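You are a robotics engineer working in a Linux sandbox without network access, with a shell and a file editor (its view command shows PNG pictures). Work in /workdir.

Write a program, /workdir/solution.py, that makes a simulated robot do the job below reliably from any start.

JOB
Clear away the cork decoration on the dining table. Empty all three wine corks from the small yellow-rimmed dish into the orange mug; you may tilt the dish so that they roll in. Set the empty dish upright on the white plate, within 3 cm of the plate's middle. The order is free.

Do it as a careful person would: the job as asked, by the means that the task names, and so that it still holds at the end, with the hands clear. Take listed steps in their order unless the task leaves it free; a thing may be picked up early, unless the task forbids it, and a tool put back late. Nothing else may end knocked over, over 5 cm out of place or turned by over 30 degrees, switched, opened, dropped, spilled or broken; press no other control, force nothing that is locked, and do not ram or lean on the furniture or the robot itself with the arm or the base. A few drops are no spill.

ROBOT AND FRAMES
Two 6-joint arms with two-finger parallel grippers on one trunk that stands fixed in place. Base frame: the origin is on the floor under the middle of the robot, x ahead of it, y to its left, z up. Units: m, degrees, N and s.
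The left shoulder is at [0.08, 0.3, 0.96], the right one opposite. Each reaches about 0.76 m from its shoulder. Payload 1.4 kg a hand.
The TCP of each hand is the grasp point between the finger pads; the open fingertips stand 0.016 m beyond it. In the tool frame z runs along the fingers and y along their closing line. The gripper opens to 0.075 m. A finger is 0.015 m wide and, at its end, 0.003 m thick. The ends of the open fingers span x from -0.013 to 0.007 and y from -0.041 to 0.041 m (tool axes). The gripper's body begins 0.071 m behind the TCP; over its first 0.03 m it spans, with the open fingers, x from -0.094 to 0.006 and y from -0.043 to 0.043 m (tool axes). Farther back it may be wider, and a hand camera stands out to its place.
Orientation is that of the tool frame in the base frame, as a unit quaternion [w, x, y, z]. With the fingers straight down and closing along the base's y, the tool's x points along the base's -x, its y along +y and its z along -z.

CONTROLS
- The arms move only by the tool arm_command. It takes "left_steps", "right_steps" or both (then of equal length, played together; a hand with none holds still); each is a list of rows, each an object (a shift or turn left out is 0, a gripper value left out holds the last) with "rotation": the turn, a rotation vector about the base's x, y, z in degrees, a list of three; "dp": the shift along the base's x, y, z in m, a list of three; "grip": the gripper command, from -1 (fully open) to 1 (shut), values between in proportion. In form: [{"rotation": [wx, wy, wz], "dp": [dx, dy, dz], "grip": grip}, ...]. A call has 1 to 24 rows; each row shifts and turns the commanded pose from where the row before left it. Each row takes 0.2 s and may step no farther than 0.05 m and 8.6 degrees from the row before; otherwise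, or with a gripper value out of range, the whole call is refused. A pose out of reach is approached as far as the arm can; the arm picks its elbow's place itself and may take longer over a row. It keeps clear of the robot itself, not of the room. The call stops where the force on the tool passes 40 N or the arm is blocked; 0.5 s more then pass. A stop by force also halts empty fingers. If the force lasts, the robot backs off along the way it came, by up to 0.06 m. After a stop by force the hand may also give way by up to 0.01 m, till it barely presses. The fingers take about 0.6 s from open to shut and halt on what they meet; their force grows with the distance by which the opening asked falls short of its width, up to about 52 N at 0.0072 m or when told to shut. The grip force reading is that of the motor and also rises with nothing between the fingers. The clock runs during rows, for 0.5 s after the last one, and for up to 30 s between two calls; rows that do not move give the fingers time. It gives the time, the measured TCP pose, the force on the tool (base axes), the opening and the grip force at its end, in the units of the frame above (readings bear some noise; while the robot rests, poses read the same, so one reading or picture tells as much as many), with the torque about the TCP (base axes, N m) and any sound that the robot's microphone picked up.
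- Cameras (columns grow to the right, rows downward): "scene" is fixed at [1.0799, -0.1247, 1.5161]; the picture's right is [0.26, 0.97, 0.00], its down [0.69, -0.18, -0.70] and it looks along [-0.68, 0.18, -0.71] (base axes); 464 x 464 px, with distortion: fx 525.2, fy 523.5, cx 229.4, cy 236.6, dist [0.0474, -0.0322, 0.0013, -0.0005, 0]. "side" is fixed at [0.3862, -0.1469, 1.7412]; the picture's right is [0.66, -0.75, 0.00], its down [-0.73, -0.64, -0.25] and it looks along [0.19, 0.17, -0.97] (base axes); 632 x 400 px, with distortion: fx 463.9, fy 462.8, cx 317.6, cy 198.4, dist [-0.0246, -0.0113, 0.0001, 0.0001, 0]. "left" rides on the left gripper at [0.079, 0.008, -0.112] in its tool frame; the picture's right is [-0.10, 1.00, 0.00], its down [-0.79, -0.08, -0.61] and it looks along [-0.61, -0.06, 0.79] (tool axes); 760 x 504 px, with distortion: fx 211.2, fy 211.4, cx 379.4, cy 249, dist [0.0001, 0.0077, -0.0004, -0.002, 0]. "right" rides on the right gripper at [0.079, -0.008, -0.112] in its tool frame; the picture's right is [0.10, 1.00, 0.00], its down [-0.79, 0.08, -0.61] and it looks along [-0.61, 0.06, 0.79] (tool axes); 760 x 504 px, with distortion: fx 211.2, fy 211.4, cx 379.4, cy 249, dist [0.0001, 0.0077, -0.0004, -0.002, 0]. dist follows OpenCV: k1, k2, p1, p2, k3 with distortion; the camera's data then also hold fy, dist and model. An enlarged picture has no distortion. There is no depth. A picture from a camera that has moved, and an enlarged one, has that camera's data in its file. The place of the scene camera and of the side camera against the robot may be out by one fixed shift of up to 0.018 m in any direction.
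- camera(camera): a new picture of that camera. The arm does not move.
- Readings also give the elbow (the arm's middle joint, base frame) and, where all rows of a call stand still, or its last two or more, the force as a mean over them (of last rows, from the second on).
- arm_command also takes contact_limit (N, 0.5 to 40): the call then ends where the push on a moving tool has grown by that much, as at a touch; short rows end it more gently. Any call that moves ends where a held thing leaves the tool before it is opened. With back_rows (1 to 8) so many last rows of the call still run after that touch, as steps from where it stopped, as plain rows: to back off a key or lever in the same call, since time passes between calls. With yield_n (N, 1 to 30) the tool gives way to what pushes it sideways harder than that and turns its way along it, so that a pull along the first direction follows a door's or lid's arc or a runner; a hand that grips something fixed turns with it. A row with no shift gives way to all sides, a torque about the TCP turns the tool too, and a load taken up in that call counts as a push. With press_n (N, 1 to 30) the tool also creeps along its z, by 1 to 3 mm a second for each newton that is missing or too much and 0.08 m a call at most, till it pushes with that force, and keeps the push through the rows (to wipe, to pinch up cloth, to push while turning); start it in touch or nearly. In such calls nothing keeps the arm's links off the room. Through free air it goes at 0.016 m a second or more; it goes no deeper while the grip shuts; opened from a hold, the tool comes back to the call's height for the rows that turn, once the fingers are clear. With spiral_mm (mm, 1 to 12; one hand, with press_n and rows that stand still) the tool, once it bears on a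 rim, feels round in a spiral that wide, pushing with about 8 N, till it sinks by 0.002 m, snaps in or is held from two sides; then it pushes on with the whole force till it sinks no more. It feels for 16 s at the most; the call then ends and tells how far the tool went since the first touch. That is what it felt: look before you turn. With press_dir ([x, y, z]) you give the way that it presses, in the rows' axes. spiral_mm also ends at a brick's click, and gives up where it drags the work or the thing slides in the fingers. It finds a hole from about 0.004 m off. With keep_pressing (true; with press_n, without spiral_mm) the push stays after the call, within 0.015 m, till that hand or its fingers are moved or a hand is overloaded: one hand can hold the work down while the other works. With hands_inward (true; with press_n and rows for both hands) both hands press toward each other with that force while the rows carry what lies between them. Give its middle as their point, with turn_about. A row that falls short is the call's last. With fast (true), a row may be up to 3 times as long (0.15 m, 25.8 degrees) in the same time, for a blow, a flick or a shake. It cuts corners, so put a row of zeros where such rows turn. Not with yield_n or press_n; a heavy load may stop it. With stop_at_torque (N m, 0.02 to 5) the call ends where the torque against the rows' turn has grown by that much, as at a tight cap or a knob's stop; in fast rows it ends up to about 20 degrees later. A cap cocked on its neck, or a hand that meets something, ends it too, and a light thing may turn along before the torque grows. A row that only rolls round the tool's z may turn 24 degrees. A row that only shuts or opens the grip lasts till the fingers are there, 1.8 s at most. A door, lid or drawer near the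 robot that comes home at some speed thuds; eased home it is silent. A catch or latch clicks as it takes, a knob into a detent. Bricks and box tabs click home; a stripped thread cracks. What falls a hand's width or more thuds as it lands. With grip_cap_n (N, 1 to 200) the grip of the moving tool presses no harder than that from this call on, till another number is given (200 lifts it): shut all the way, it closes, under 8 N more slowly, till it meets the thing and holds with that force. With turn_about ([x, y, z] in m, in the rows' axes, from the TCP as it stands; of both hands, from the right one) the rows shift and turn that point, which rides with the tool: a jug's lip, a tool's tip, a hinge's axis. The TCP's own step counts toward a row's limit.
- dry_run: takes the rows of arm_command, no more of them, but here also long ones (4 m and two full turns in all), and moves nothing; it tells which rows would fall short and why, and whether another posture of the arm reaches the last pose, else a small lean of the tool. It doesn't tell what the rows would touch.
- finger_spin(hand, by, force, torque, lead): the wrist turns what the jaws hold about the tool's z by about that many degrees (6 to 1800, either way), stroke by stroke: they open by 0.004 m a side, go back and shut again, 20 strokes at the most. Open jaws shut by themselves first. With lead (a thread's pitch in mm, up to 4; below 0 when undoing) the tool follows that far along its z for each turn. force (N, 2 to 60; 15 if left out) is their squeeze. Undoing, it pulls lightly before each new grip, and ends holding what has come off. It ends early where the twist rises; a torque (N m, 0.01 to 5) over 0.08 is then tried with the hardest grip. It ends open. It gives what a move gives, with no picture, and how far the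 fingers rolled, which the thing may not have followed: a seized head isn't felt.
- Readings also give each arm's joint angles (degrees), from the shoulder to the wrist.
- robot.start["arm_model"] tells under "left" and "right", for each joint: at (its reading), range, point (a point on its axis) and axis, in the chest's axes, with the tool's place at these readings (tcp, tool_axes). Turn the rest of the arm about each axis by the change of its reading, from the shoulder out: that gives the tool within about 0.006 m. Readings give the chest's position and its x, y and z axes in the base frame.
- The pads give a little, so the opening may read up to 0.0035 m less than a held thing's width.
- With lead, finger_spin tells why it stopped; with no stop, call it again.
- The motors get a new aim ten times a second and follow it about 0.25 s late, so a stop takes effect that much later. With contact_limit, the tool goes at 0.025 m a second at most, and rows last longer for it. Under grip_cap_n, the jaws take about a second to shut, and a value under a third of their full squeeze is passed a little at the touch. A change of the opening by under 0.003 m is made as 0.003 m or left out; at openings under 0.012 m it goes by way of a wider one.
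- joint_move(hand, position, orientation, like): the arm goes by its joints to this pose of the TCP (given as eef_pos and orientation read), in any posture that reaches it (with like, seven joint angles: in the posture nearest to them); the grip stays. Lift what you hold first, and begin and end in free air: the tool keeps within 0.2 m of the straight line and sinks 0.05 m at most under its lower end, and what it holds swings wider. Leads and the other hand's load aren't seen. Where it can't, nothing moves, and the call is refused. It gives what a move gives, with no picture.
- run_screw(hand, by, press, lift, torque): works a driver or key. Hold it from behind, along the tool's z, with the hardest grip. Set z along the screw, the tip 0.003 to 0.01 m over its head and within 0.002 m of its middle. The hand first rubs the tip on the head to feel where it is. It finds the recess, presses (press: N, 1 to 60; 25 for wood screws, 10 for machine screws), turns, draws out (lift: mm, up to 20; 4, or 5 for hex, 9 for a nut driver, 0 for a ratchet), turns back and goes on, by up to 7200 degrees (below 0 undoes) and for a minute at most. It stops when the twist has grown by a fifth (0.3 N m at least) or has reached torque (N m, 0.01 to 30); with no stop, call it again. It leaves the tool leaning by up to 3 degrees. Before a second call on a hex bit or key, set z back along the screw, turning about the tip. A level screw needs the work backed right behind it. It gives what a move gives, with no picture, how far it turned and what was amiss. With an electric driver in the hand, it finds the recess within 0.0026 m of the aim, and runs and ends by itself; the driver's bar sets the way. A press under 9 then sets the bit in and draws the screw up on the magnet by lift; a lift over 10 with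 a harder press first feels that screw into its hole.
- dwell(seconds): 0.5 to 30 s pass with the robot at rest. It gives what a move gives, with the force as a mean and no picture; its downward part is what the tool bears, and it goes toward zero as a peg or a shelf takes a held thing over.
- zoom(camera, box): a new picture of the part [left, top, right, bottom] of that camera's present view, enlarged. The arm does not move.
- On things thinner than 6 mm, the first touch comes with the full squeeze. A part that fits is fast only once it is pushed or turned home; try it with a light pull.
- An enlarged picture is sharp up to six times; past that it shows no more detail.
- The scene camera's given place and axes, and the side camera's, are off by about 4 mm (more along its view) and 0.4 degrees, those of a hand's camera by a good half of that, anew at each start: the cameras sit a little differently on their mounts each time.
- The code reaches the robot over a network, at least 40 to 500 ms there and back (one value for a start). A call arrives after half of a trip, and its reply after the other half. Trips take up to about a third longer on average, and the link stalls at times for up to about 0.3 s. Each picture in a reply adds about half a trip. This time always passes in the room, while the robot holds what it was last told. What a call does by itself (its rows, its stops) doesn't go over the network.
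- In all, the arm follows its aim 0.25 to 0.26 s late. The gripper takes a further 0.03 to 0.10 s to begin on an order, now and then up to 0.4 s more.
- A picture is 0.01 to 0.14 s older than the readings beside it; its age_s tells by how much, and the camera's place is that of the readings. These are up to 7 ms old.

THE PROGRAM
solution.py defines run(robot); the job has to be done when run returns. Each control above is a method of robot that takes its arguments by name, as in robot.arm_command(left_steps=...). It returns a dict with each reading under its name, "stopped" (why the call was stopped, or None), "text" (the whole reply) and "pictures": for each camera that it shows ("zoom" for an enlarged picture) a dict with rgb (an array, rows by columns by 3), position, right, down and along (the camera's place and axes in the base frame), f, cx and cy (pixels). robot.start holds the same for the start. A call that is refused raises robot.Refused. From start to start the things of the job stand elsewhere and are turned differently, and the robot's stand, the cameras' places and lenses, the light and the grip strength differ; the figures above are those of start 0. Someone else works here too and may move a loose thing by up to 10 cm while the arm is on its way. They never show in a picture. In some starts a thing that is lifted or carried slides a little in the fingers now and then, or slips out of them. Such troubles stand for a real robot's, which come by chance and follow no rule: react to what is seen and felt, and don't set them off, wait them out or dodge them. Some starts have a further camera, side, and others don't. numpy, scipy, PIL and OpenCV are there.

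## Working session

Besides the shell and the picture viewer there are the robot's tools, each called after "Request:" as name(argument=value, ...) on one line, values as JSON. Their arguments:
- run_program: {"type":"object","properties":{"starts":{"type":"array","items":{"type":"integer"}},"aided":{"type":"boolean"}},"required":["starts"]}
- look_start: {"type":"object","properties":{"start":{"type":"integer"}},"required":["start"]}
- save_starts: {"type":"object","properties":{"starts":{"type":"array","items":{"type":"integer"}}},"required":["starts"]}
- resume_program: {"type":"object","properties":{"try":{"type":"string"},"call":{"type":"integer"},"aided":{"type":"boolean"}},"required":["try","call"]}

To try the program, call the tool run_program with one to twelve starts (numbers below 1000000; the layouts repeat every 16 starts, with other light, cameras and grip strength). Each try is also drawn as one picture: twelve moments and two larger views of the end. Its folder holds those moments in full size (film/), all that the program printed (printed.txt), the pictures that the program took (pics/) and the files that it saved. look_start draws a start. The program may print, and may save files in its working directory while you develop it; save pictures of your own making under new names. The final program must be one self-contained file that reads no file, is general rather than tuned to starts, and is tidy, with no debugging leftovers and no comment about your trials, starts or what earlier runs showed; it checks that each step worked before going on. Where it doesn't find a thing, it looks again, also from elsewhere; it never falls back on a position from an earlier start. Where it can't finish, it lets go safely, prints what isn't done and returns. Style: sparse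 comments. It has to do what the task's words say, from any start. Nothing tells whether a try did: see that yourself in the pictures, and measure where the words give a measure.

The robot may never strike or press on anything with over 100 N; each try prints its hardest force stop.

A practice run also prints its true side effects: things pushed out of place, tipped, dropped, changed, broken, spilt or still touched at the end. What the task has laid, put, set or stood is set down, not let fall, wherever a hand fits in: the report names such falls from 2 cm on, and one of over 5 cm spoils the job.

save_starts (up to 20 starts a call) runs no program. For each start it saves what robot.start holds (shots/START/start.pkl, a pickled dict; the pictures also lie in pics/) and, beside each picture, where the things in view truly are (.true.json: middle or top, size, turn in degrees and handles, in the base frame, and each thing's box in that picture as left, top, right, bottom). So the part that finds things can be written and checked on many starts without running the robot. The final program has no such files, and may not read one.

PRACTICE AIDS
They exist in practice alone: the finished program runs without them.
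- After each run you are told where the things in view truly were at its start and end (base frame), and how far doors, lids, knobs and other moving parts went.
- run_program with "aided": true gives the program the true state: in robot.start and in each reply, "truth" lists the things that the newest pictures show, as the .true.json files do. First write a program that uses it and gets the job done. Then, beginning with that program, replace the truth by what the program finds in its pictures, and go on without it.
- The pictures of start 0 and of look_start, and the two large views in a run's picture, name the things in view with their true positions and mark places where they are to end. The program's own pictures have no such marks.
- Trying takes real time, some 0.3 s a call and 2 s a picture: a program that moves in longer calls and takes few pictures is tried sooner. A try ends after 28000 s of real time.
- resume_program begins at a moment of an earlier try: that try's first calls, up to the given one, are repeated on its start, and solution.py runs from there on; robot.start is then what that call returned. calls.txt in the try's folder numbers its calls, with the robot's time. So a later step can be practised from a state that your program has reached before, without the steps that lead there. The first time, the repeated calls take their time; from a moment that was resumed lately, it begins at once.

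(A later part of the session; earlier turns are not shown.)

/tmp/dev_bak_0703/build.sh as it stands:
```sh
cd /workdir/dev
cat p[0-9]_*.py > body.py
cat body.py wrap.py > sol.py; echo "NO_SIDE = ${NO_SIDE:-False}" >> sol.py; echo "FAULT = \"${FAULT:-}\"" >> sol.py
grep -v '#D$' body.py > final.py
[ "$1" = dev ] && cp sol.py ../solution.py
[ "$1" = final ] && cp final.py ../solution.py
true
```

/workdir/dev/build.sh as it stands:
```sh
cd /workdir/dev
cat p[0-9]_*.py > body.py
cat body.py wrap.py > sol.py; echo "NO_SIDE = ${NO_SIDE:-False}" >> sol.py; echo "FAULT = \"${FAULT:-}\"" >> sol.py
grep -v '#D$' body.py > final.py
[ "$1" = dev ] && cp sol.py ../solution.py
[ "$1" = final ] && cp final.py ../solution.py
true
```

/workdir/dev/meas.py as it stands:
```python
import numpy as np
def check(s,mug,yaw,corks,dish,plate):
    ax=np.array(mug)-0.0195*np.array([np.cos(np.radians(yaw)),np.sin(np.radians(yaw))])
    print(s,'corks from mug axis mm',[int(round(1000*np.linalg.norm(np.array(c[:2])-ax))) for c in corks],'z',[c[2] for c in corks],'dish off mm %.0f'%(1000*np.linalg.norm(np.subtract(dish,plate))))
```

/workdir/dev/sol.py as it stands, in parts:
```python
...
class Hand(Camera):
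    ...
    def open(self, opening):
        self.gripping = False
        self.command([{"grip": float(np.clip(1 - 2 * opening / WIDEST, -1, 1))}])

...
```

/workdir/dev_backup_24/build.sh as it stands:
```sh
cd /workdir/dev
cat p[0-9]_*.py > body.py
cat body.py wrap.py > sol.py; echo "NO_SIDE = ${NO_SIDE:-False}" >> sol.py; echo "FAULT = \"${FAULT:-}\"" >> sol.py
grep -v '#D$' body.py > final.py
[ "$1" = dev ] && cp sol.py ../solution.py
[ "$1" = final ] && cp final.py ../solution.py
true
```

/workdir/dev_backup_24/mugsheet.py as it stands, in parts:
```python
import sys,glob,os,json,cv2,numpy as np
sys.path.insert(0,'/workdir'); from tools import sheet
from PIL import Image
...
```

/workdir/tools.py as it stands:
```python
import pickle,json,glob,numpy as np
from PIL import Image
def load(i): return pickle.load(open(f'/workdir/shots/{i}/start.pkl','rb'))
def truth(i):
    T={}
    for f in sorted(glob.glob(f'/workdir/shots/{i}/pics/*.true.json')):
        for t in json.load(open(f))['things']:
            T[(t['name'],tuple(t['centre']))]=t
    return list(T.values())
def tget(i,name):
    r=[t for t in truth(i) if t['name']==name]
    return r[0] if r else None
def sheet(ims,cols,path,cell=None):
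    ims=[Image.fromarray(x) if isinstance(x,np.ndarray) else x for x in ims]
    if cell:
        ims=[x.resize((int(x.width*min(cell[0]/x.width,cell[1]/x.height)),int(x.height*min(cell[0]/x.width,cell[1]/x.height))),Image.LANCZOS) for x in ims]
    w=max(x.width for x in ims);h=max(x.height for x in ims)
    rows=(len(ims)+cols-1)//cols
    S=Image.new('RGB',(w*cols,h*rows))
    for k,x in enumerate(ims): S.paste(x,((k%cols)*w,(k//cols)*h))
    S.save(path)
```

```bash
cd /workdir && python3 - <<'E'
import sys; sys.path.insert(0,'/workdir/dev'); sys.path.insert(0,'/workdir')
from meas import check
check(15212,(.535,-.073),139,[(.541,-.073,.777),(.548,-.098,.777),(.558,-.08,.808)],(.586,.176),(.583,.177))
check(163213,(.564,-.156),-126,[(.582,-.135,.79),(.561,-.145,.777)],(.621,.163),(.619,.163))
check(17214,(.542,-.113),-101,[(.541,-.104,.792),(.54,-.095,.767),(.56,-.079,.777)],(.656,.247),(.656,.248))
check(187215,(.551,-.109),175,[(.562,-.101,.779),(.563,-.125,.777),(.584,-.108,.767)],(.568,.225),(.566,.225))
check(555564,(.535,-.073),139,[(.541,-.077,.797),(.541,-.105,.777),(.56,-.086,.777)],(.584,.177),(.583,.177))
check(777773,(.564,-.156),-126,[(.581,-.13,.79),(.568,-.151,.777),(.585,-.134,.767)],(.622,.163),(.619,.163))
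check(888894,(.542,-.113),-101,[(.548,-.1,.788),(.537,-.091,.767),(.56,-.091,.771)],(.657,.248),(.655,.248))
check(999999,(.551,-.109),175,[(.557,-.113,.767),(.579,-.104,.767),(.576,-.118,.79)],(.536,.189),(.535,.191))
check(246801,(.498,-.113),156,[(.503,-.129,.772),(.526,-.111,.79)],(.587,.199),(.588,.197))
check(135794,(.549,-.044),-157,[(.551,-.033,.788),(.572,-.05,.767),(.577,-.025,.779)],(.655,.235),(.653,.235))
check(424246,(.621,-.184),79,[(.621,-.21,.809),(.614,-.222,.777),(.623,-.197,.777)],(.715,.151),(.709,.152))
check(606068,(.404,-.047),126,[(.416,-.042,.777),(.403,-.071,.767),(.434,-.071,.777)],(.639,.228),(.642,.229))
from tools import *
import cv2,os
ims=[]
for r in (999999,888894,246801):
    P=sorted(glob.glob(f'runs/022_start{r}/pics/*_scene.png')); row=[]
    print(r,len(P))
    for p in P[{999999:slice(-7,None),888894:slice(-8,-1),246801:slice(-8,-1)}[r]]:
        im=np.array(Image.open(p).convert('RGB')); cv2.putText(im,'%d %s'%(r,os.path.basename(p)[:3]),(5,28),0,0.9,(0,255,255),2); row.append(im)
    ims+=row
sheet(ims,7,'pics/b.png',(280,280))
E
python3 dev/mugsheet.py 022_start163213 022_start246801
```

```text
15212 corks from mug axis mm [15, 12, 10] z [0.777, 0.777, 0.808] dish off mm 3
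163213 corks from mug axis mm [8, 15] z [0.79, 0.777] dish off mm 2
17214 corks from mug axis mm [11, 6, 21] z [0.792, 0.767, 0.777] dish off mm 1
187215 corks from mug axis mm [13, 16, 14] z [0.779, 0.777, 0.767] dish off mm 2
555564 corks from mug axis mm [12, 21, 10] z [0.797, 0.777, 0.777] dish off mm 1
777773 corks from mug axis mm [12, 13, 11] z [0.79, 0.777, 0.767] dish off mm 3
888894 corks from mug axis mm [7, 9, 15] z [0.788, 0.767, 0.771] dish off mm 2
999999 corks from mug axis mm [14, 11, 9] z [0.767, 0.767, 0.79] dish off mm 2
246801 corks from mug axis mm [15, 14] z [0.772, 0.79] dish off mm 2
135794 corks from mug axis mm [16, 15, 15] z [0.788, 0.767, 0.779] dish off mm 2
424246 corks from mug axis mm [8, 19, 8] z [0.809, 0.777, 0.777] dish off mm 6
606068 corks from mug axis mm [21, 15, 20] z [0.777, 0.767, 0.777] dish off mm 3
999999 23
888894 19
246801 19
```

View /workdir/pics/b.png

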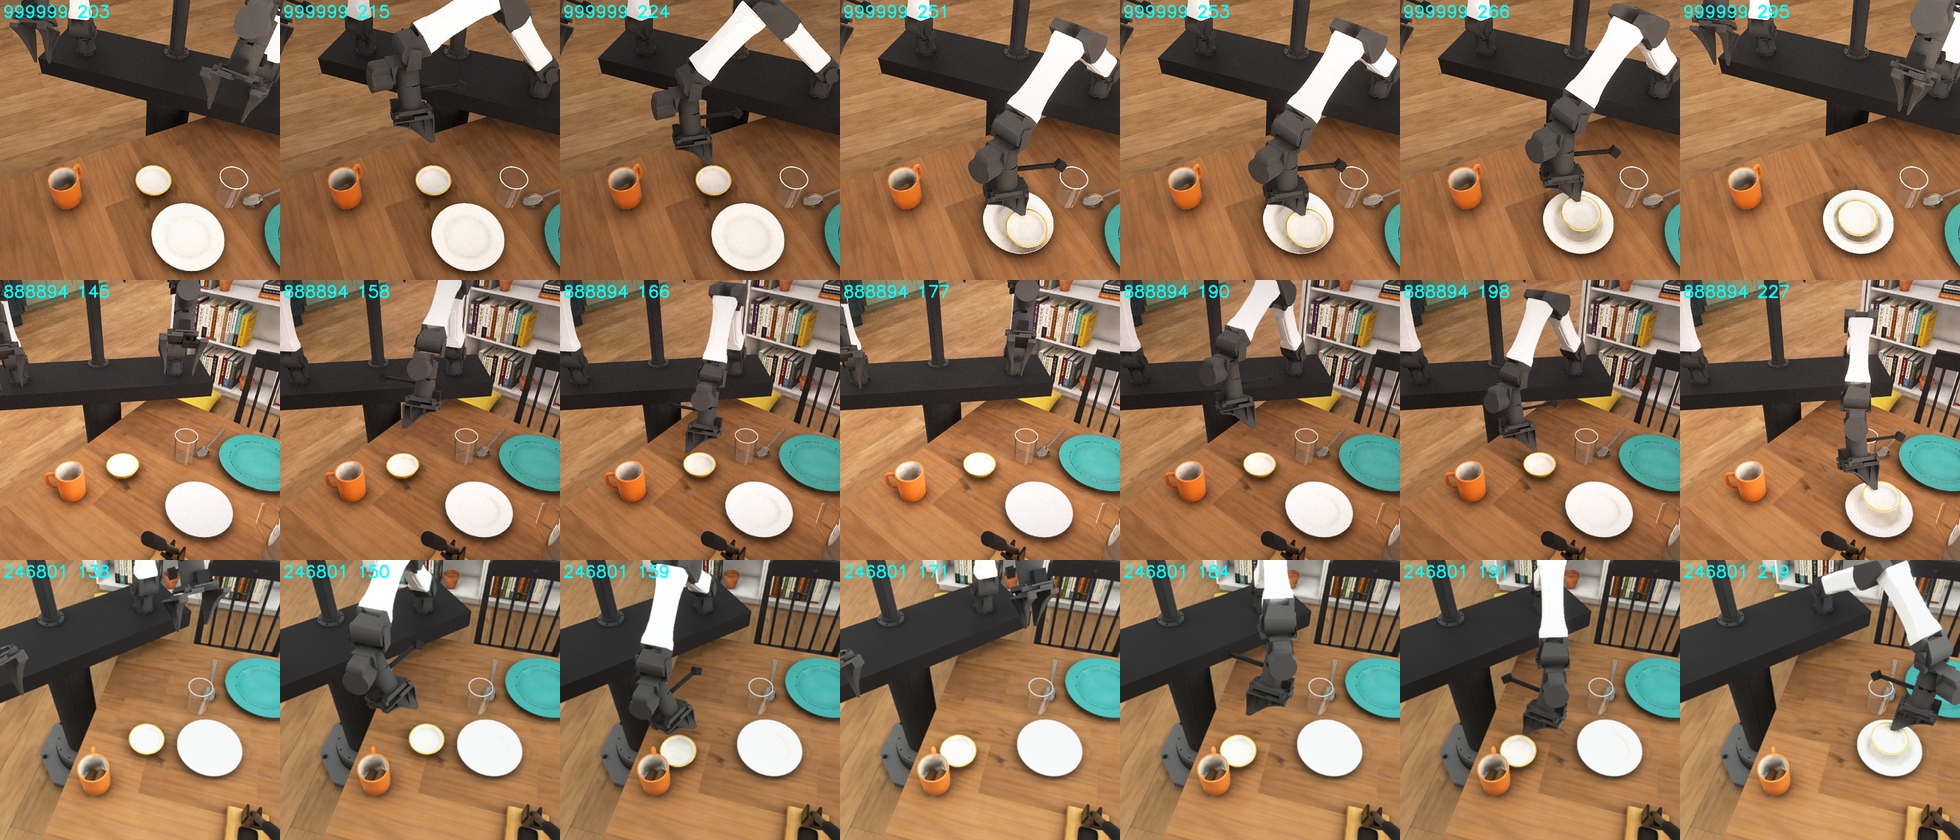

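View /workdir/pics/a.png

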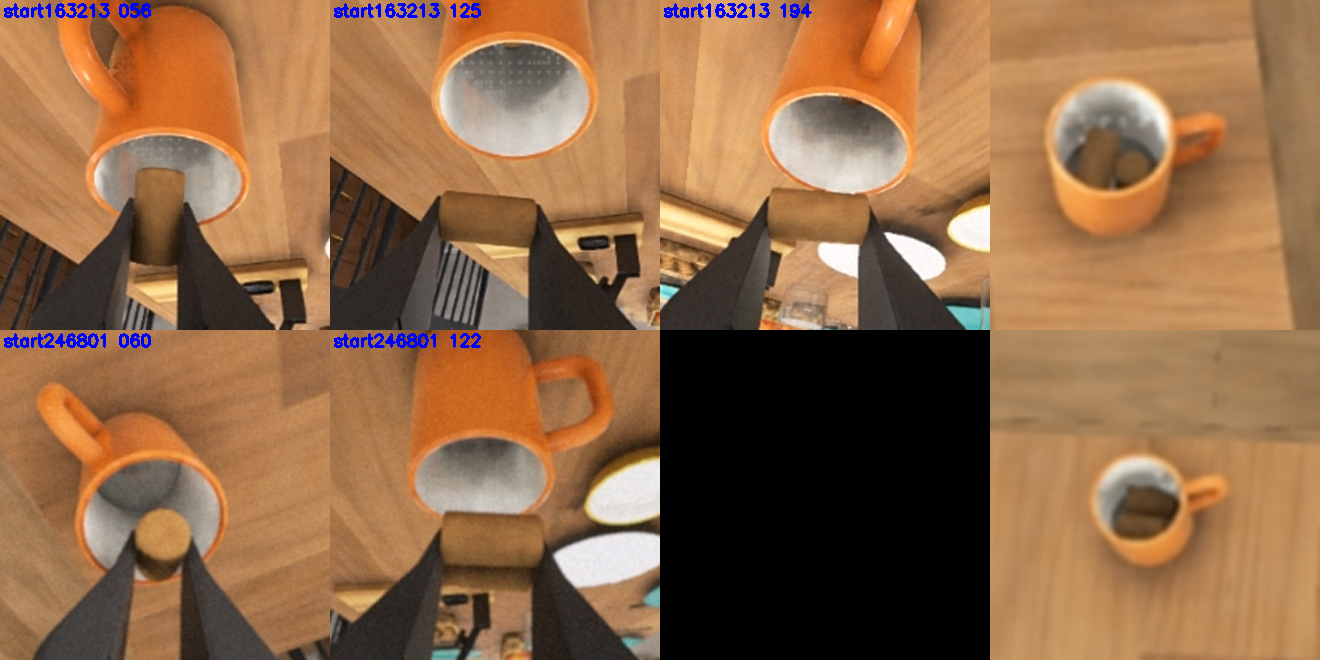

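```bash
cd /workdir/dev && cp ../solution.py final_wb_24of24.py && NO_SIDE=True sh build.sh dev && tail -2 ../solution.py
```

```text
NO_SIDE = True
FAULT = ""
```

Request:
run_program(starts=[48,15,59,6,108,63])

```text
start 48: the program ran to its end; ended at 376 s after 246 calls; force stops 0; side effects: none; picture: runs/023_start48/film.png
truly, at the start (base frame, m): wine cork middle [0.51, 0.025, 0.768], turned 43.0 degrees; mug middle [0.595, -0.195, 0.795], turned -156.0 degrees; wine cork middle [0.533, 0.004, 0.786], turned 53.0 degrees; wine cork middle [0.531, 0.035, 0.772], turned 43.0 degrees; small dish middle [0.516, 0.021, 0.765], turned 45.0 degrees; side plate middle [0.699, 0.166, 0.762], turned 45.0 degrees; tumbler middle [0.484, 0.223, 0.8], turned 45.0 degrees; spoon middle [0.42, 0.336, 0.752], turned -135.0 degrees
truly, at the end (base frame, m): wine cork middle [0.614, -0.178, 0.809], turned 17.0 degrees; mug middle [0.595, -0.195, 0.795], turned -156.0 degrees; wine cork middle [0.609, -0.199, 0.777], turned -4.0 degrees; wine cork middle [0.605, -0.168, 0.777], turned 53.0 degrees; small dish middle [0.7, 0.165, 0.77], turned 57.0 degrees; side plate middle [0.699, 0.166, 0.762], turned 45.0 degrees; tumbler middle [0.484, 0.223, 0.8], turned 45.0 degrees; spoon middle [0.42, 0.336, 0.752], turned -135.0 degrees; dinner plate middle [0.537, 0.452, 0.762], turned 45.0 degrees
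truly, parts that move: nutcracker lever turns from 0 (shut) to 60 (open) degrees: 0.1 at the start, 0.1 to 0.1 on the way, 0.1 at the end
Setback: not found: dish

start 15: the program ran to its end; ended at 231 s after 183 calls; force stops 0; side effects: none; picture: runs/023_start15/film.png
truly, at the start (base frame, m): wine cork middle [0.439, 0.096, 0.768], turned 43.0 degrees; mug middle [0.551, -0.109, 0.795], turned 175.0 degrees; wine cork middle [0.463, 0.075, 0.786], turned 53.0 degrees; wine cork middle [0.461, 0.106, 0.772], turned 43.0 degrees; small dish middle [0.446, 0.092, 0.765], turned 45.0 degrees; side plate middle [0.566, 0.225, 0.762], turned -34.0 degrees; tumbler middle [0.414, 0.293, 0.8], turned 45.0 degrees; spoon middle [0.349, 0.407, 0.752], turned -135.0 degrees
truly, at the end (base frame, m): wine cork middle [0.559, -0.116, 0.809], turned 22.0 degrees; mug middle [0.551, -0.109, 0.795], turned 175.0 degrees; wine cork middle [0.563, -0.122, 0.777], turned 3.0 degrees; wine cork middle [0.575, -0.097, 0.779], turned 56.0 degrees; small dish middle [0.569, 0.227, 0.77], turned 47.0 degrees; side plate middle [0.566, 0.225, 0.762], turned -34.0 degrees; tumbler middle [0.414, 0.293, 0.8], turned 45.0 degrees; spoon middle [0.349, 0.407, 0.752], turned -135.0 degrees; dinner plate middle [0.467, 0.523, 0.762], turned 45.0 degrees; nutcracker lever middle [0.809, 0.139, 0.925], turned to 0.1 degrees (shut 0.0, open 60.0)
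truly, parts that move: nutcracker lever turns from 0 (shut) to 60 (open) degrees: 0.1 at the start, 0.1 to 0.1 on the way, 0.1 at the end

start 59: the program ran to its end; ended at 242 s after 189 calls; force stops 0; side effects: none; picture: runs/023_start59/film.png
truly, at the start (base frame, m): wine cork middle [0.475, 0.06, 0.768], turned 43.0 degrees; mug middle [0.583, -0.121, 0.795], turned 86.0 degrees; wine cork middle [0.498, 0.039, 0.786], turned 53.0 degrees; wine cork middle [0.496, 0.071, 0.772], turned 43.0 degrees; small dish middle [0.481, 0.056, 0.765], turned 45.0 degrees; side plate middle [0.59, 0.17, 0.762], turned -43.0 degrees; tumbler middle [0.449, 0.258, 0.8], turned 45.0 degrees; spoon middle [0.385, 0.372, 0.752], turned -135.0 degrees
truly, at the end (base frame, m): wine cork middle [0.562, -0.139, 0.777], turned 10.0 degrees; mug middle [0.583, -0.121, 0.795], turned 86.0 degrees; wine cork middle [0.585, -0.156, 0.777], turned 4.0 degrees; wine cork middle [0.588, -0.124, 0.78], turned 89.0 degrees; small dish middle [0.592, 0.171, 0.77], turned 35.0 degrees; side plate middle [0.59, 0.17, 0.762], turned -43.0 degrees; tumbler middle [0.449, 0.258, 0.8], turned 45.0 degrees; spoon middle [0.385, 0.372, 0.752], turned -135.0 degrees; dinner plate middle [0.502, 0.488, 0.762], turned 45.0 degrees
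truly, parts that move: nutcracker lever turns from 0 (shut) to 60 (open) degrees: 0.1 at the start, 0.1 to 0.1 on the way, 0.1 at the end

start 6: the program ran to its end; ended at 285 s after 236 calls; force stops 0; side effects: none; picture: runs/023_start6/film.png
truly, at the start (base frame, m): wine cork middle [0.545, -0.01, 0.768], turned 43.0 degrees; mug middle [0.621, -0.184, 0.795], turned 79.0 degrees; wine cork middle [0.569, -0.031, 0.786], turned 53.0 degrees; wine cork middle [0.567, 0.0, 0.772], turned 43.0 degrees; small dish middle [0.552, -0.014, 0.765], turned 45.0 degrees; side plate middle [0.709, 0.152, 0.762], turned 146.0 degrees; spoon middle [0.455, 0.301, 0.752], turned -135.0 degrees; tumbler middle [0.52, 0.187, 0.8], turned 45.0 degrees; dinner plate middle [0.573, 0.417, 0.762], turned 45.0 degrees
truly, at the end (base frame, m): wine cork middle [0.612, -0.201, 0.777], turned 29.0 degrees; mug middle [0.621, -0.184, 0.795], turned 79.0 degrees; wine cork middle [0.617, -0.223, 0.777], turned -1.0 degrees; wine cork middle [0.635, -0.19, 0.777], turned -74.0 degrees; small dish middle [0.713, 0.152, 0.77], turned 42.0 degrees; side plate middle [0.709, 0.152, 0.762], turned 146.0 degrees; tumbler middle [0.52, 0.187, 0.8], turned 45.0 degrees; spoon middle [0.455, 0.301, 0.752], turned -135.0 degrees; dinner plate middle [0.573, 0.417, 0.762], turned 45.0 degrees
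truly, parts that move: nutcracker lever turns from 0 (shut) to 60 (open) degrees: 0.1 at the start, 0.1 to 0.1 on the way, 0.1 at the end

start 108: the program ran to its end; ended at 238 s after 223 calls; force stops 0; side effects: none; picture: runs/023_start108/film.png
truly, at the start (base frame, m): wine cork middle [0.475, 0.061, 0.768], turned 43.0 degrees; mug middle [0.535, -0.073, 0.795], turned 139.0 degrees; wine cork middle [0.498, 0.039, 0.786], turned 53.0 degrees; wine cork middle [0.496, 0.071, 0.772], turned 43.0 degrees; small dish middle [0.481, 0.057, 0.765], turned 45.0 degrees; side plate middle [0.583, 0.177, 0.762], turned -42.0 degrees; tumbler middle [0.449, 0.258, 0.8], turned 45.0 degrees; spoon middle [0.385, 0.372, 0.752], turned -135.0 degrees
truly, at the end (base frame, m): wine cork middle [0.534, -0.086, 0.789], turned 3.0 degrees; mug middle [0.535, -0.073, 0.795], turned 139.0 degrees; wine cork middle [0.543, -0.077, 0.767], turned -9.0 degrees; wine cork middle [0.564, -0.085, 0.774], turned 15.0 degrees; small dish middle [0.585, 0.178, 0.77], turned 38.0 degrees; side plate middle [0.583, 0.177, 0.762], turned -42.0 degrees; tumbler middle [0.449, 0.258, 0.8], turned 45.0 degrees; spoon middle [0.385, 0.372, 0.752], turned -135.0 degrees; dinner plate middle [0.502, 0.488, 0.762], turned 45.0 degrees
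truly, parts that move: nutcracker lever turns from 0 (shut) to 60 (open) degrees: 0.1 at the start, 0.1 to 0.1 on the way, 0.1 at the end
Setback: the dish has moved

start 63: the program ran to its end; ended at 232 s after 192 calls; force stops 0; side effects: none; picture: runs/023_start63/film.png
truly, at the start (base frame, m): wine cork middle [0.439, 0.096, 0.768], turned 43.0 degrees; mug middle [0.551, -0.109, 0.795], turned 175.0 degrees; wine cork middle [0.463, 0.075, 0.786], turned 53.0 degrees; wine cork middle [0.461, 0.106, 0.772], turned 43.0 degrees; small dish middle [0.446, 0.092, 0.765], turned 45.0 degrees; side plate middle [0.566, 0.225, 0.762], turned -34.0 degrees; tumbler middle [0.414, 0.293, 0.8], turned 45.0 degrees; spoon middle [0.349, 0.407, 0.752], turned -135.0 degrees
truly, at the end (base frame, m): wine cork middle [0.555, -0.112, 0.79], turned 7.0 degrees; mug middle [0.551, -0.109, 0.795], turned 175.0 degrees; wine cork middle [0.56, -0.106, 0.767], turned -6.0 degrees; wine cork middle [0.582, -0.111, 0.767], turned -7.0 degrees; small dish middle [0.567, 0.225, 0.77], turned 39.0 degrees; side plate middle [0.566, 0.225, 0.762], turned -34.0 degrees; tumbler middle [0.414, 0.293, 0.8], turned 45.0 degrees; spoon middle [0.349, 0.407, 0.752], turned -135.0 degrees; dinner plate middle [0.467, 0.523, 0.762], turned 45.0 degrees; nutcracker lever middle [0.809, 0.139, 0.925], turned to 0.1 degrees (shut 0.0, open 60.0)
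truly, parts that move: nutcracker lever turns from 0 (shut) to 60 (open) degrees: 0.1 at the start, 0.1 to 0.1 on the way, 0.1 at the end
```

```bash
cd /workdir/dev && cp final_wb_24of24.py ../solution.py && md5sum ../solution.py && grep -v "^[0-9]*   go" ../runs/023_start48/log.txt | head -60 | cut -c1-170
```

```text
87edd9382528204a8f1d2270ef92503d  ../solution.py
4 height 0.7510 plate 0.9167
5 locate scene plate [0.6977 0.1535 0.7510]
5 locate scene glass [0.4840 0.2100 0.7510]
6 register right [-3.8 1.6 2.4] [-7.5 -3.5 1.5] {plate:1.00}
7 locate right dish [0.6966 -0.1751 0.7510]
8 locate right mug [0.4659 -0.0389 0.7510]
9 register left [0.3067 -3.1 -1.6] [1.22 -3.4 10.4] {plate:0.99}
9 observe (plate glass dish mug) 9
10   dish view scene [-5.3 -22.8 -19.1] [0.0000 0.0000 1.00] 0.0000
11   dish view right [-23.1 -4.9 16.8] [-0.0000 0.0000 1.0000] 1.00
12   dish view left [27.7 -3.9 -11.4] [0.0000 0.0000 1.00] 0.0000
17   on plate? scene Rim([0.7620 0.1954 0.7902] [-0.4079 -0.4609 0.7881] 0.3611)
19 register right [-4.2 0.3471 1.5] [-2.7 -2.0 -1.6] {plate:1.00}
20 locate right dish [0.6898 -0.1975 0.7510]
22 register left [-0.6377 -2.7 -1.48] [-3.1 -4.1 9.3] {plate:1.00}
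23 locate left mug [0.5970 -0.1963 0.7510]
23 observe (plate glass dish mug) 2
24   dish view scene [-5.0 -23.0 -18.9] [0.0000 0.0000 1.00] 0.0000
25   dish view left [21.7 -1.47 -20.1] [0.0000 0.0000 1.00] 0.0000
30   on plate? scene Rim([0.7476 0.2077 0.8119] [0.0302 -0.6684 0.7432] 0.3611)
32 locate scene mug [0.6085 -0.1998 0.7510]
33 register right [-2.3 2.6 3.1] [-6.1 -9.7 -3.1] {mug:1.00 plate:0.61}
35   on plate? right Rim([0.7028 0.0929 0.8124] [0.2231 -0.1036 0.9693] 0.4583)
36 register left [1.18 -2.7 -0.7263] [3.8 -7.4 13.2] {plate:1.00}
37   on plate? left Rim([0.6866 0.2067 0.7855] [-0.3700 -0.2498 0.8948] 0.3333)
37 observe (mug plate glass) 4
37 SETBACK not found: dish
42   on plate? scene Rim([0.7623 0.1957 0.7910] [-0.4055 -0.4648 0.7871] 0.3611)
44 register right [-2.8 1.8 3.3] [3.5 -15.4 -5.1] {mug:1.00 plate:1.00}
45 locate right dish [0.5182 0.0119 0.7510]
46 register left [-0.5282 -2.6 -0.4027] [9.5 -3.2 8.0] {dish:0.58 mug:0.75 plate:0.75}
46 observe (mug plate glass dish) 1
47   dish view scene [6.6 3.5 1.6] [0.0000 0.0000 1.0000] 0.8056
48   dish view right [-0.2508 -0.1642 0.0450] [0.0000 -0.0000 1.0000] 0.8750
49   dish view left [0.2589 -1.40 -1.31] [0.0000 0.0000 1.0000] 0.7778
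49 corks 3 0.0043 (([0.5336 0.0259 0.7714] [-0.6738 0.7372 0.0500]) ([0.5123 0.0157 0.7679] [-0.6705 0.7410 0.0380]) ([0.5355 -0.0056 0.7861] [-0.5668 0.5970 0.5678]))
49 plan right -1.6 [0.5335 -0.0069 0.7927] 0.0390 [36.8 56.9 52.7 50.4 1.7 -82.7]
54 register right [-2.3 1.24 3.8] [8.8 -13.8 -3.6] {dish:0.81 plate:0.72}
62 register right [-3.1 0.9273 4.0] [6.2 -13.8 -0.6835] {dish:0.67 plate:0.74}
70 shut 0.0221
71 drop -1.02 [0.6061 -0.2021 0.8431] [8.7 53.5 45.7 56.2 -15.7 -46.6] 0.0221
76 register right [-2.4 1.02 3.3] [-2.2 -13.4 -3.1] {mug:0.88 plate:0.44}
82 register right [-2.4 0.6315 3.4] [-3.4 -12.9 -2.8] {mug:0.75 plate:0.49}
89 register right [-2.0 0.2372 3.4] [-3.5 -12.5 -1.8] {mug:0.64}
89 release [0.8713 -0.0613 3.9] 0.0221
97 locate scene dish [0.5134 0.0091 0.7510]
99 register right [-3.4 0.8076 3.1] [-6.8 -12.9 -4.5] {dish:0.94 mug:0.81 plate:0.86}
100 register left [-0.2002 -3.8 0.6937] [-2.9 -10.8 4.2] {dish:0.76 mug:0.68 plate:0.92}
100 observe (dish mug plate glass) 1
101   dish view scene [2.0 0.4923 2.1] [0.0000 -0.0000 1.0000] 0.8194
102   dish view right [-0.7367 -1.7 -0.0101] [-0.0000 -0.0000 1.0000] 1.00
103   dish view left [-2.3 -1.5 0.2938] [-0.0000 0.0000 1.0000] 0.7222
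103 corks 3 0.0075 (([0.5276 0.0282 0.7728] [-0.8487 0.5250 -0.0637]) ([0.5060 0.0145 0.7680] [-0.8665 0.4992 0.0030]))
103 plan right -6.1 [0.5045 0.0118 0.7743] 0.0560 [33.4 58.8 51.2 46.3 -11.6 -24.2]
108 register right [-2.8 -0.8095 3.2] [-0.4600 -18.1 -5.1] {dish:0.92 plate:0.69}
115 register right [-2.7 -0.9581 3.4] [-1.12 -19.3 -3.4] {dish:0.74 plate:0.44}
124 shut 0.0422
125 drop -4.5 [0.5929 -0.2025 0.8637] [6.7 47.4 53.5 50.1 -16.8 -18.3] 0.0422
130 register right [-2.5 0.8582 3.3] [-3.2 -13.1 -3.9] {mug:0.79 plate:0.83}
139 register right [-2.6 0.6210 3.2] [-3.7 -13.3 -3.5] {mug:0.81 plate:0.88}
```

```bash
cd /workdir; md5sum solution.py dev/final_wb_24of24.py; wc -l solution.py; cat dev/p1_head.py dev/p2_view.py
```

```text
87edd9382528204a8f1d2270ef92503d  solution.py
87edd9382528204a8f1d2270ef92503d  dev/final_wb_24of24.py
1562 solution.py
"""Pick the corks out of the dish into the mug, then set the dish on the plate."""
from copy import copy
from dataclasses import dataclass
from itertools import combinations, islice, product

import cv2
import numpy as np
from scipy.ndimage import map_coordinates
from scipy.optimize import least_squares
from scipy.spatial.transform import Rotation

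UP = np.array([0.0, 0.0, 1.0])
USUAL_TABLE_HEIGHT = 0.75
CORKS = 3
CORK_RADIUS, CORK_HALF = 0.0115, 0.021
# Radius and height of the circle where each thing's white face ends.
RIMS = {"dish": (0.0464, 0.027), "mug": (0.035, 0.09), "plate": (0.09, 0.021), "glass": (0.034, 0.1)}

# Faces of the dish and the plate: distance from the axis, height over the table.
BOWL_INNER = np.array([[0, 0.006], [0.022, 0.0065], [0.03, 0.01], [0.036, 0.0145], [0.042, 0.0215], [0.0464, 0.028]])
BOWL_OUTER = np.array([[0, 0], [0.024, 0], [0.032, 0.0055], [0.039, 0.012], [0.045, 0.02], [0.05, 0.028]])
PLATE_TOP = np.array([[0, 0.005], [0.048, 0.006], [0.058, 0.018], [0.09, 0.023]])
WELL = 0.007


def unit(v):
    v = np.asarray(v, float)
    return v / np.maximum(np.linalg.norm(v, axis=-1, keepdims=True), 1e-12)


def norm(v):
    return np.linalg.norm(v, axis=-1)


def turn(degrees):
    return Rotation.from_rotvec(degrees, degrees=True).as_matrix()


def turn_of(matrix):
    return Rotation.from_matrix(matrix).as_rotvec(degrees=True)


def grid(*axes):
    return np.stack(np.meshgrid(*axes, indexing="ij"), -1).reshape(-1, len(axes))


def across(axis):
    """Two unit vectors square to the axis and to each other."""
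    helper = np.where(np.abs(axis[..., 2:]) < 0.9, UP, [1.0, 0.0, 0.0])
    first = unit(np.cross(helper, axis))
    return first, np.cross(axis, first)


def circle(radius, count=72, axis=UP):
    angle = np.arange(count)[:, None] * 2 * np.pi / count
    first, second = across(axis)
    return radius * (np.cos(angle) * first + np.sin(angle) * second)


def tipping(axis, onto):
    """The smallest turn that takes one unit vector to another."""
    normal = np.cross(axis, onto)
    return turn(unit(normal) * np.degrees(np.arctan2(norm(normal), axis @ onto)))


# ---------------------------------------------------------------- pictures

def white_balance(rgb):
    """Channel gains that make the greys slightly warm. Greys are the coolest colours that are not greenish."""
    pixels = cv2.blur(np.asarray(rgb, np.float32), (5, 5))[::3, ::3].reshape(-1, 3)
    pixels = pixels[(pixels.min(1) > 25) & (pixels.max(1) < 235)]
    hues = pixels / pixels[:, 1:2]
    hues = hues[hues.prod(1) > 0.72]
    warmth = hues[:, 0] / hues[:, 2]
    return [1.04, 1, 0.96] / np.median(hues[warmth < 1.35 * np.percentile(warmth, 10)], 0)


class View:
    """A picture with its camera; place and axes can be corrected."""

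    def __init__(self, picture, gains):
        self.place = np.array(picture["position"], float)
        axes = np.array([picture["right"], picture["down"], picture["along"]], float).T
        self.axes = Rotation.from_matrix(axes).as_matrix()
        self.focal = np.array([picture["f"], picture.get("fy", picture["f"])], float)
        self.centre = np.array([picture["cx"], picture["cy"]], float)
        self.dist = np.array(picture.get("dist", np.zeros(5)), float)
        raw = np.asarray(picture["rgb"], np.float32)
        balanced = np.clip(raw * np.float32(gains), 255 - 4 * (255 - raw), 255)  # Overexposed channels stay full.
        self.rgb = cv2.GaussianBlur(balanced, (0, 0), 0.8)
        self.size = np.array(self.rgb.shape[1::-1])
        red, green, self.blue = np.moveaxis(self.rgb, 2, 0)
        self.colour = red - 1.6 * self.blue
        self.tint = (red - self.blue) / (red + self.blue + 20)
        self.yellow = (green - self.blue) / np.maximum(red - self.blue, 20)
        self.white = (np.clip((0.26 - np.abs(self.tint)) / 0.12, 0, 1)
                      * np.clip((self.blue - 45) / 35, 0, 1))
        self.shaded = np.clip(4.2 - 7 * red / (cv2.dilate(red * (self.tint > 0.4), np.ones((15, 15))) + 1), 0, 1)

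    def face(self, name):
        """What may lie within a rim: white, and in the mug deep shade as well."""
        return np.maximum(self.white, self.shaded) if name == "mug" else self.white

    def project(self, points, place=None, axes=None):
        local = (points - (self.place if place is None else place)) @ (self.axes if axes is None else axes)
        flat = np.clip(local[..., :2] / np.maximum(local[..., 2:], 1e-3), -2.5, 2.5)
        if self.dist.any():
            k1, k2, p1, p2, k3 = self.dist
            x, y = flat[..., 0], flat[..., 1]
            r2 = x * x + y * y
            gain = 1 + r2 * (k1 + r2 * (k2 + r2 * k3))
            flat = np.stack([x * gain + 2 * p1 * x * y + p2 * (r2 + 2 * x * x),
                             y * gain + p1 * (r2 + 2 * y * y) + 2 * p2 * x * y], -1)
        return flat * self.focal + self.centre

    def shows(self, pixels, border=0):
        return ((pixels >= border) & (pixels <= self.size - 1 - border)).all(-1)

    def scale(self, point):
        """Pixels per metre at a point."""
        return self.focal[0] / max((point - self.place) @ self.axes[:, 2], 0.02)

    @staticmethod
    def sample(image, pixels, outside=0.0):
        return map_coordinates(image, [pixels[..., 1], pixels[..., 0]], order=1, cval=outside)


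def outward(outline):
    tangent = np.roll(outline, -1, -2) - np.roll(outline, 1, -2)
    normal = unit(np.stack([tangent[..., 1], -tangent[..., 0]], -1))
    return normal * np.sign(((outline - outline.mean(-2, keepdims=True)) * normal).sum((-2, -1), keepdims=True))


def rim_edges(view, name, outline, reach):
    """Where white turns to colour near an outline: points, normals and which were found."""
    normal = outward(outline)
    steps = np.arange(-reach - 3, reach + 3.01, 0.5)
    pixels = outline[:, None] + steps[None, :, None] * normal[:, None]
    colour, tint, white = (view.sample(image, pixels, np.nan) for image in (view.colour, view.tint, view.face(name)))
    rise = np.zeros_like(colour)
    rise[:, 6:-6] = ((colour[:, 8:-4] - colour[:, 4:-8])
                     * (np.maximum(white[:, :-12], white[:, 2:-10]) > 0.6)
                     * (np.maximum(tint[:, 12:], tint[:, 9:-3]) > 0.17))
    rise = np.nan_to_num(rise)
    best = np.clip((rise * (1 - 0.3 * np.abs(steps) / (reach + 3))).argmax(1), 1, len(steps) - 2)
    before, peak, after = (rise[np.arange(len(best)), best + k] for k in (-1, 0, 1))
    shift = np.clip(0.5 * (before - after) / np.minimum(before - 2 * peak + after, -1e-6), -0.5, 0.5)
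    return outline + (steps[best] + 0.5 * shift)[:, None] * normal, normal, peak > 16


def rim_score(view, name, rings):
    """How much each ring looks like the end of a white face, from 0 to 1."""
    outline = view.project(rings)
    normal = outward(outline) * max(1.6, 0.002 * view.scale(rings.mean((0, 1))))
    inner = view.sample(view.face(name), outline - 1.3 * normal)
    outer = view.sample(np.clip(view.tint / 0.3, 0, 1), outline + 0.9 * normal)
    return (inner * outer).mean(1)


def rim_map(view, name, middle, half, normal=UP):
    """Centres on a plane around a point and how much each looks like the middle of this rim."""
    radius, pitch = RIMS[name][0], 0.002
    pad = int(radius / pitch) + 5
    side = np.arange(-int(half / pitch) - pad, int(half / pitch) + pad + 1) * pitch
    points = middle + grid(side, side, [0.0]).reshape(len(side), len(side), 3) @ tipping(UP, normal).T
    pixels = view.project(points)

    def ring(image, offset):
        flat = view.sample(image, pixels)
        for i, j, _ in np.round(circle(radius + offset, 40) / pitch).astype(int) + pad:
            yield flat[i:i + len(side) - 2 * pad, j:j + len(side) - 2 * pad]

    if name == "glass":
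        sides = zip(ring(view.tint, -0.006), ring(view.tint, 0), ring(view.tint, 0.006), ring(view.blue, 0))
        marks = (np.clip((np.minimum(a, c) - b) / 0.08, 0, 1) * (light > 90) for a, b, c, light in sides)
    else:
        marks = map(np.multiply, ring(view.white, -0.005), ring(np.clip(view.tint / 0.3, 0, 1), 0.003))
    return points[pad:-pad, pad:-pad].reshape(-1, 3), sum(marks).ravel() / 40


def seek_rim(view, name, guess, span):
    """The centre within span of the guess, across the line of sight, that fits the picture best."""
    sight = unit(guess - view.place)
    basis = np.array([*across(sight), sight])
    best, score = guess, 0.0
    for span, step in ((span, max(0.003, span / 22)), (0.005, 0.001)):
        side = np.arange(-span, span + 1e-6, step)
        offsets = grid(side, side, np.array([-0.05, 0, 0.05]) * min(norm(guess - view.place), 0.25))
        centres = best + offsets[norm(offsets[:, :2]) <= span + 1e-6] @ basis
        scores = rim_score(view, name, centres[:, None] + circle(RIMS[name][0], 40))
        best, score = centres[scores.argmax()], scores.max()
    return best, score


@dataclass
class Rim:
    centre: np.ndarray
    normal: np.ndarray
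    share: float = 0.0


def fit_rim(views, name, guess, slack, normal=UP, sway=0.01):
    """A rim's pose, and the share of it that agrees with the best of the pictures."""
    ring, tilts = circle(RIMS[name][0], 72, normal), np.array(across(normal))
    prior, state = np.r_[[slack] * 3, sway, sway], np.zeros(5)
    noises = [max(0.5, 0.0003 * view.scale(guess)) for view in views]

    def outlines(x):
        return [view.project(guess + x[:3] + ring @ turn(x[3:] @ tilts).T) for view in views]

    def misfits(x):
        return [((outline - points) * normals).sum(1)[found] / noise
                for outline, (points, normals, found), noise in zip(outlines(x), edges, noises)]

    for reach in (0.004, 0.002, 0.0012):
        edges = [rim_edges(view, name, outline, max(2.0, reach * view.scale(guess)))
                 for view, outline in zip(views, outlines(state))]
        if sum(found.sum() for _, _, found in edges) < 12:
            return Rim(guess, normal)
        state = least_squares(lambda x: np.concatenate(misfits(x) + [x / prior]), state,
                              loss="cauchy", x_scale=prior).x
    share = max((np.abs(misfit) < 1.8).sum() for misfit in misfits(state)) / len(ring)
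    return Rim(guess + state[:3], turn(state[3:] @ tilts) @ normal, share)


def right_colour(view, name, rim):
    """Tells the dish's yellow band from the mug's orange one."""
    band = view.project(rim.centre + circle(RIMS[name][0] + 0.0018, 72, rim.normal))
    coloured = view.sample(view.tint, band) > 0.1
    if name not in ("dish", "mug") or not coloured.any():
        return True
    yellow = np.median(view.sample(view.yellow, band)[coloured])
    return yellow > 0.53 if name == "dish" else yellow < 0.66


def level_rims(view, name, middle, half):
    """Centres near a level square that may be those of this rim, the likeliest first."""
    centres, scores = rim_map(view, name, middle, half)
    while scores.max() > (0.6 if name == "glass" else 0.35):
        peak = centres[scores.argmax()]
        scores = np.where(norm(centres - peak) > 0.03, scores, 0)
        rim = Rim(peak, UP, 1.0) if name == "glass" else fit_rim([view], name, peak, 0.02)
        if rim.share > 0.5 and abs(rim.centre[2] - peak[2]) < 0.035 and right_colour(view, name, rim):
            yield rim.centre


def leaning_dish(view, middle, half):
    """The rim near a point that best fits a dish at any slight tilt."""
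    peaks = []
    for normal in unit(UP + np.vstack([circle(0, 1), circle(0.2, 8), circle(0.42, 12)])):
        centres, scores = rim_map(view, "dish", middle, half, normal)
        peaks.append((scores.max(), centres[scores.argmax()], normal))
    likeliest = [peaks[0], *sorted(peaks[1:], key=lambda peak: -peak[0])[:3]]
    rims = [fit_rim([view], "dish", centre, 0.01, normal, 10) for _, centre, normal in likeliest]
    return max((rim for rim in rims if abs(rim.centre[2] - middle[2]) < 0.04),
               key=lambda rim: rim.share, default=Rim(middle, UP))


def handle_marks(view, foot, directions):
    """For each direction: above 0 if the picture shows the mug's handle there, below 0 if it shows none."""
    loop = np.array([[0.053, 0.076], [0.066, 0.072], [0.07, 0.058], [0.07, 0.04], [0.066, 0.026], [0.053, 0.022]])
    points = foot + loop[:, :1] * directions[:, None] + loop[:, 1:] * UP
    sight = unit(points - view.place)
    line = points + np.linspace(-0.12, 0.12, 41)[:, None, None, None] * sight
    pixels = view.project(points)
    free = (BODIES["mug"].distance(line - foot).min(0) > 0.003) & view.shows(pixels)
    tint = view.sample(view.tint, pixels)
    free &= (tint > 0.12) | (view.sample(view.blue, pixels) > 140)
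    if not free.any():
        return np.zeros(len(directions))
    orange = np.clip((tint - np.median(tint[free])) / 0.12, 0, 1) * (view.sample(view.yellow, pixels) < 0.62)
    return ((orange - 0.5) * free).mean(1)


def match_rims(view, rims, pivot, slack, twist):
    """The turn about the pivot and the shift of a camera that lay the rims, one by one, on the picture.

    Returns both and the share of each matched rim that agrees. The view itself stays as it is.
    """
    view = copy(view)
    place, axes = view.place, view.axes
    prior = np.r_[[twist] * 3, [slack] * 3]
    state, spread = np.zeros(6), np.diag(prior ** 2)
    seen, shares = {}, {}

    def pose(x):
        spin = turn(x[:3])
        return pivot + x[3:] + spin @ (place - pivot), spin @ axes

    def misfits(x):
        camera = pose(x)
        return [((view.project(ring, *camera) - points) * normal).sum(1) / noise
                for ring, points, normal, noise in seen.values()]

    for name, centre in rims.items():
        ring = centre + circle(RIMS[name][0])
        if view.shows(view.project(ring)).mean() < 0.4 or unit(place - centre)[2] < 0.2:
            continue
        lever = np.c_[np.radians(np.cross(np.eye(3), centre - pivot).T), np.eye(3)]
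        span = 0.004 + 2.6 * np.sqrt(np.linalg.eigvalsh(lever @ spread @ lever.T).max())
        apparent, score = seek_rim(view, name, centre, span)
        if score < 0.25 or not right_colour(view, name, Rim(apparent, UP)):
            continue
        outline = view.project(ring - centre + apparent)
        trial, scale = state, view.scale(centre)
        noise = max(0.5, 0.0004 * scale)
        for attempt, reach in enumerate((0.004, 0.003, 0.0015)):
            points, normal, found = rim_edges(view, name, outline, max(2.0, reach * scale))
            seen[name] = ring[found], points[found], normal[found], noise
            for loss in ("soft_l1", "cauchy")[min(attempt, 1):]:
                fit = least_squares(lambda x: np.r_[np.concatenate(misfits(x)), x / prior], trial,
                                    loss=loss, x_scale=prior)
                trial = fit.x
            outline = view.project(ring, *pose(trial))
        agree = {key: (np.abs(m) < 1.6).sum() / len(ring) for key, m in zip(seen, misfits(trial))}
        if (agree[name] < 0.36 or np.abs(trial / prior).max() > 3.5
                or any(agree[key] < 0.8 * shares[key] for key in shares)):
            del seen[name]
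            continue
        state, shares = trial, agree
        spread = np.linalg.inv(fit.jac.T @ fit.jac / 9 + np.diag(prior ** -2.0))
        view.place, view.axes = pose(state)
    return turn(state[:3]), state[3:], shares
```

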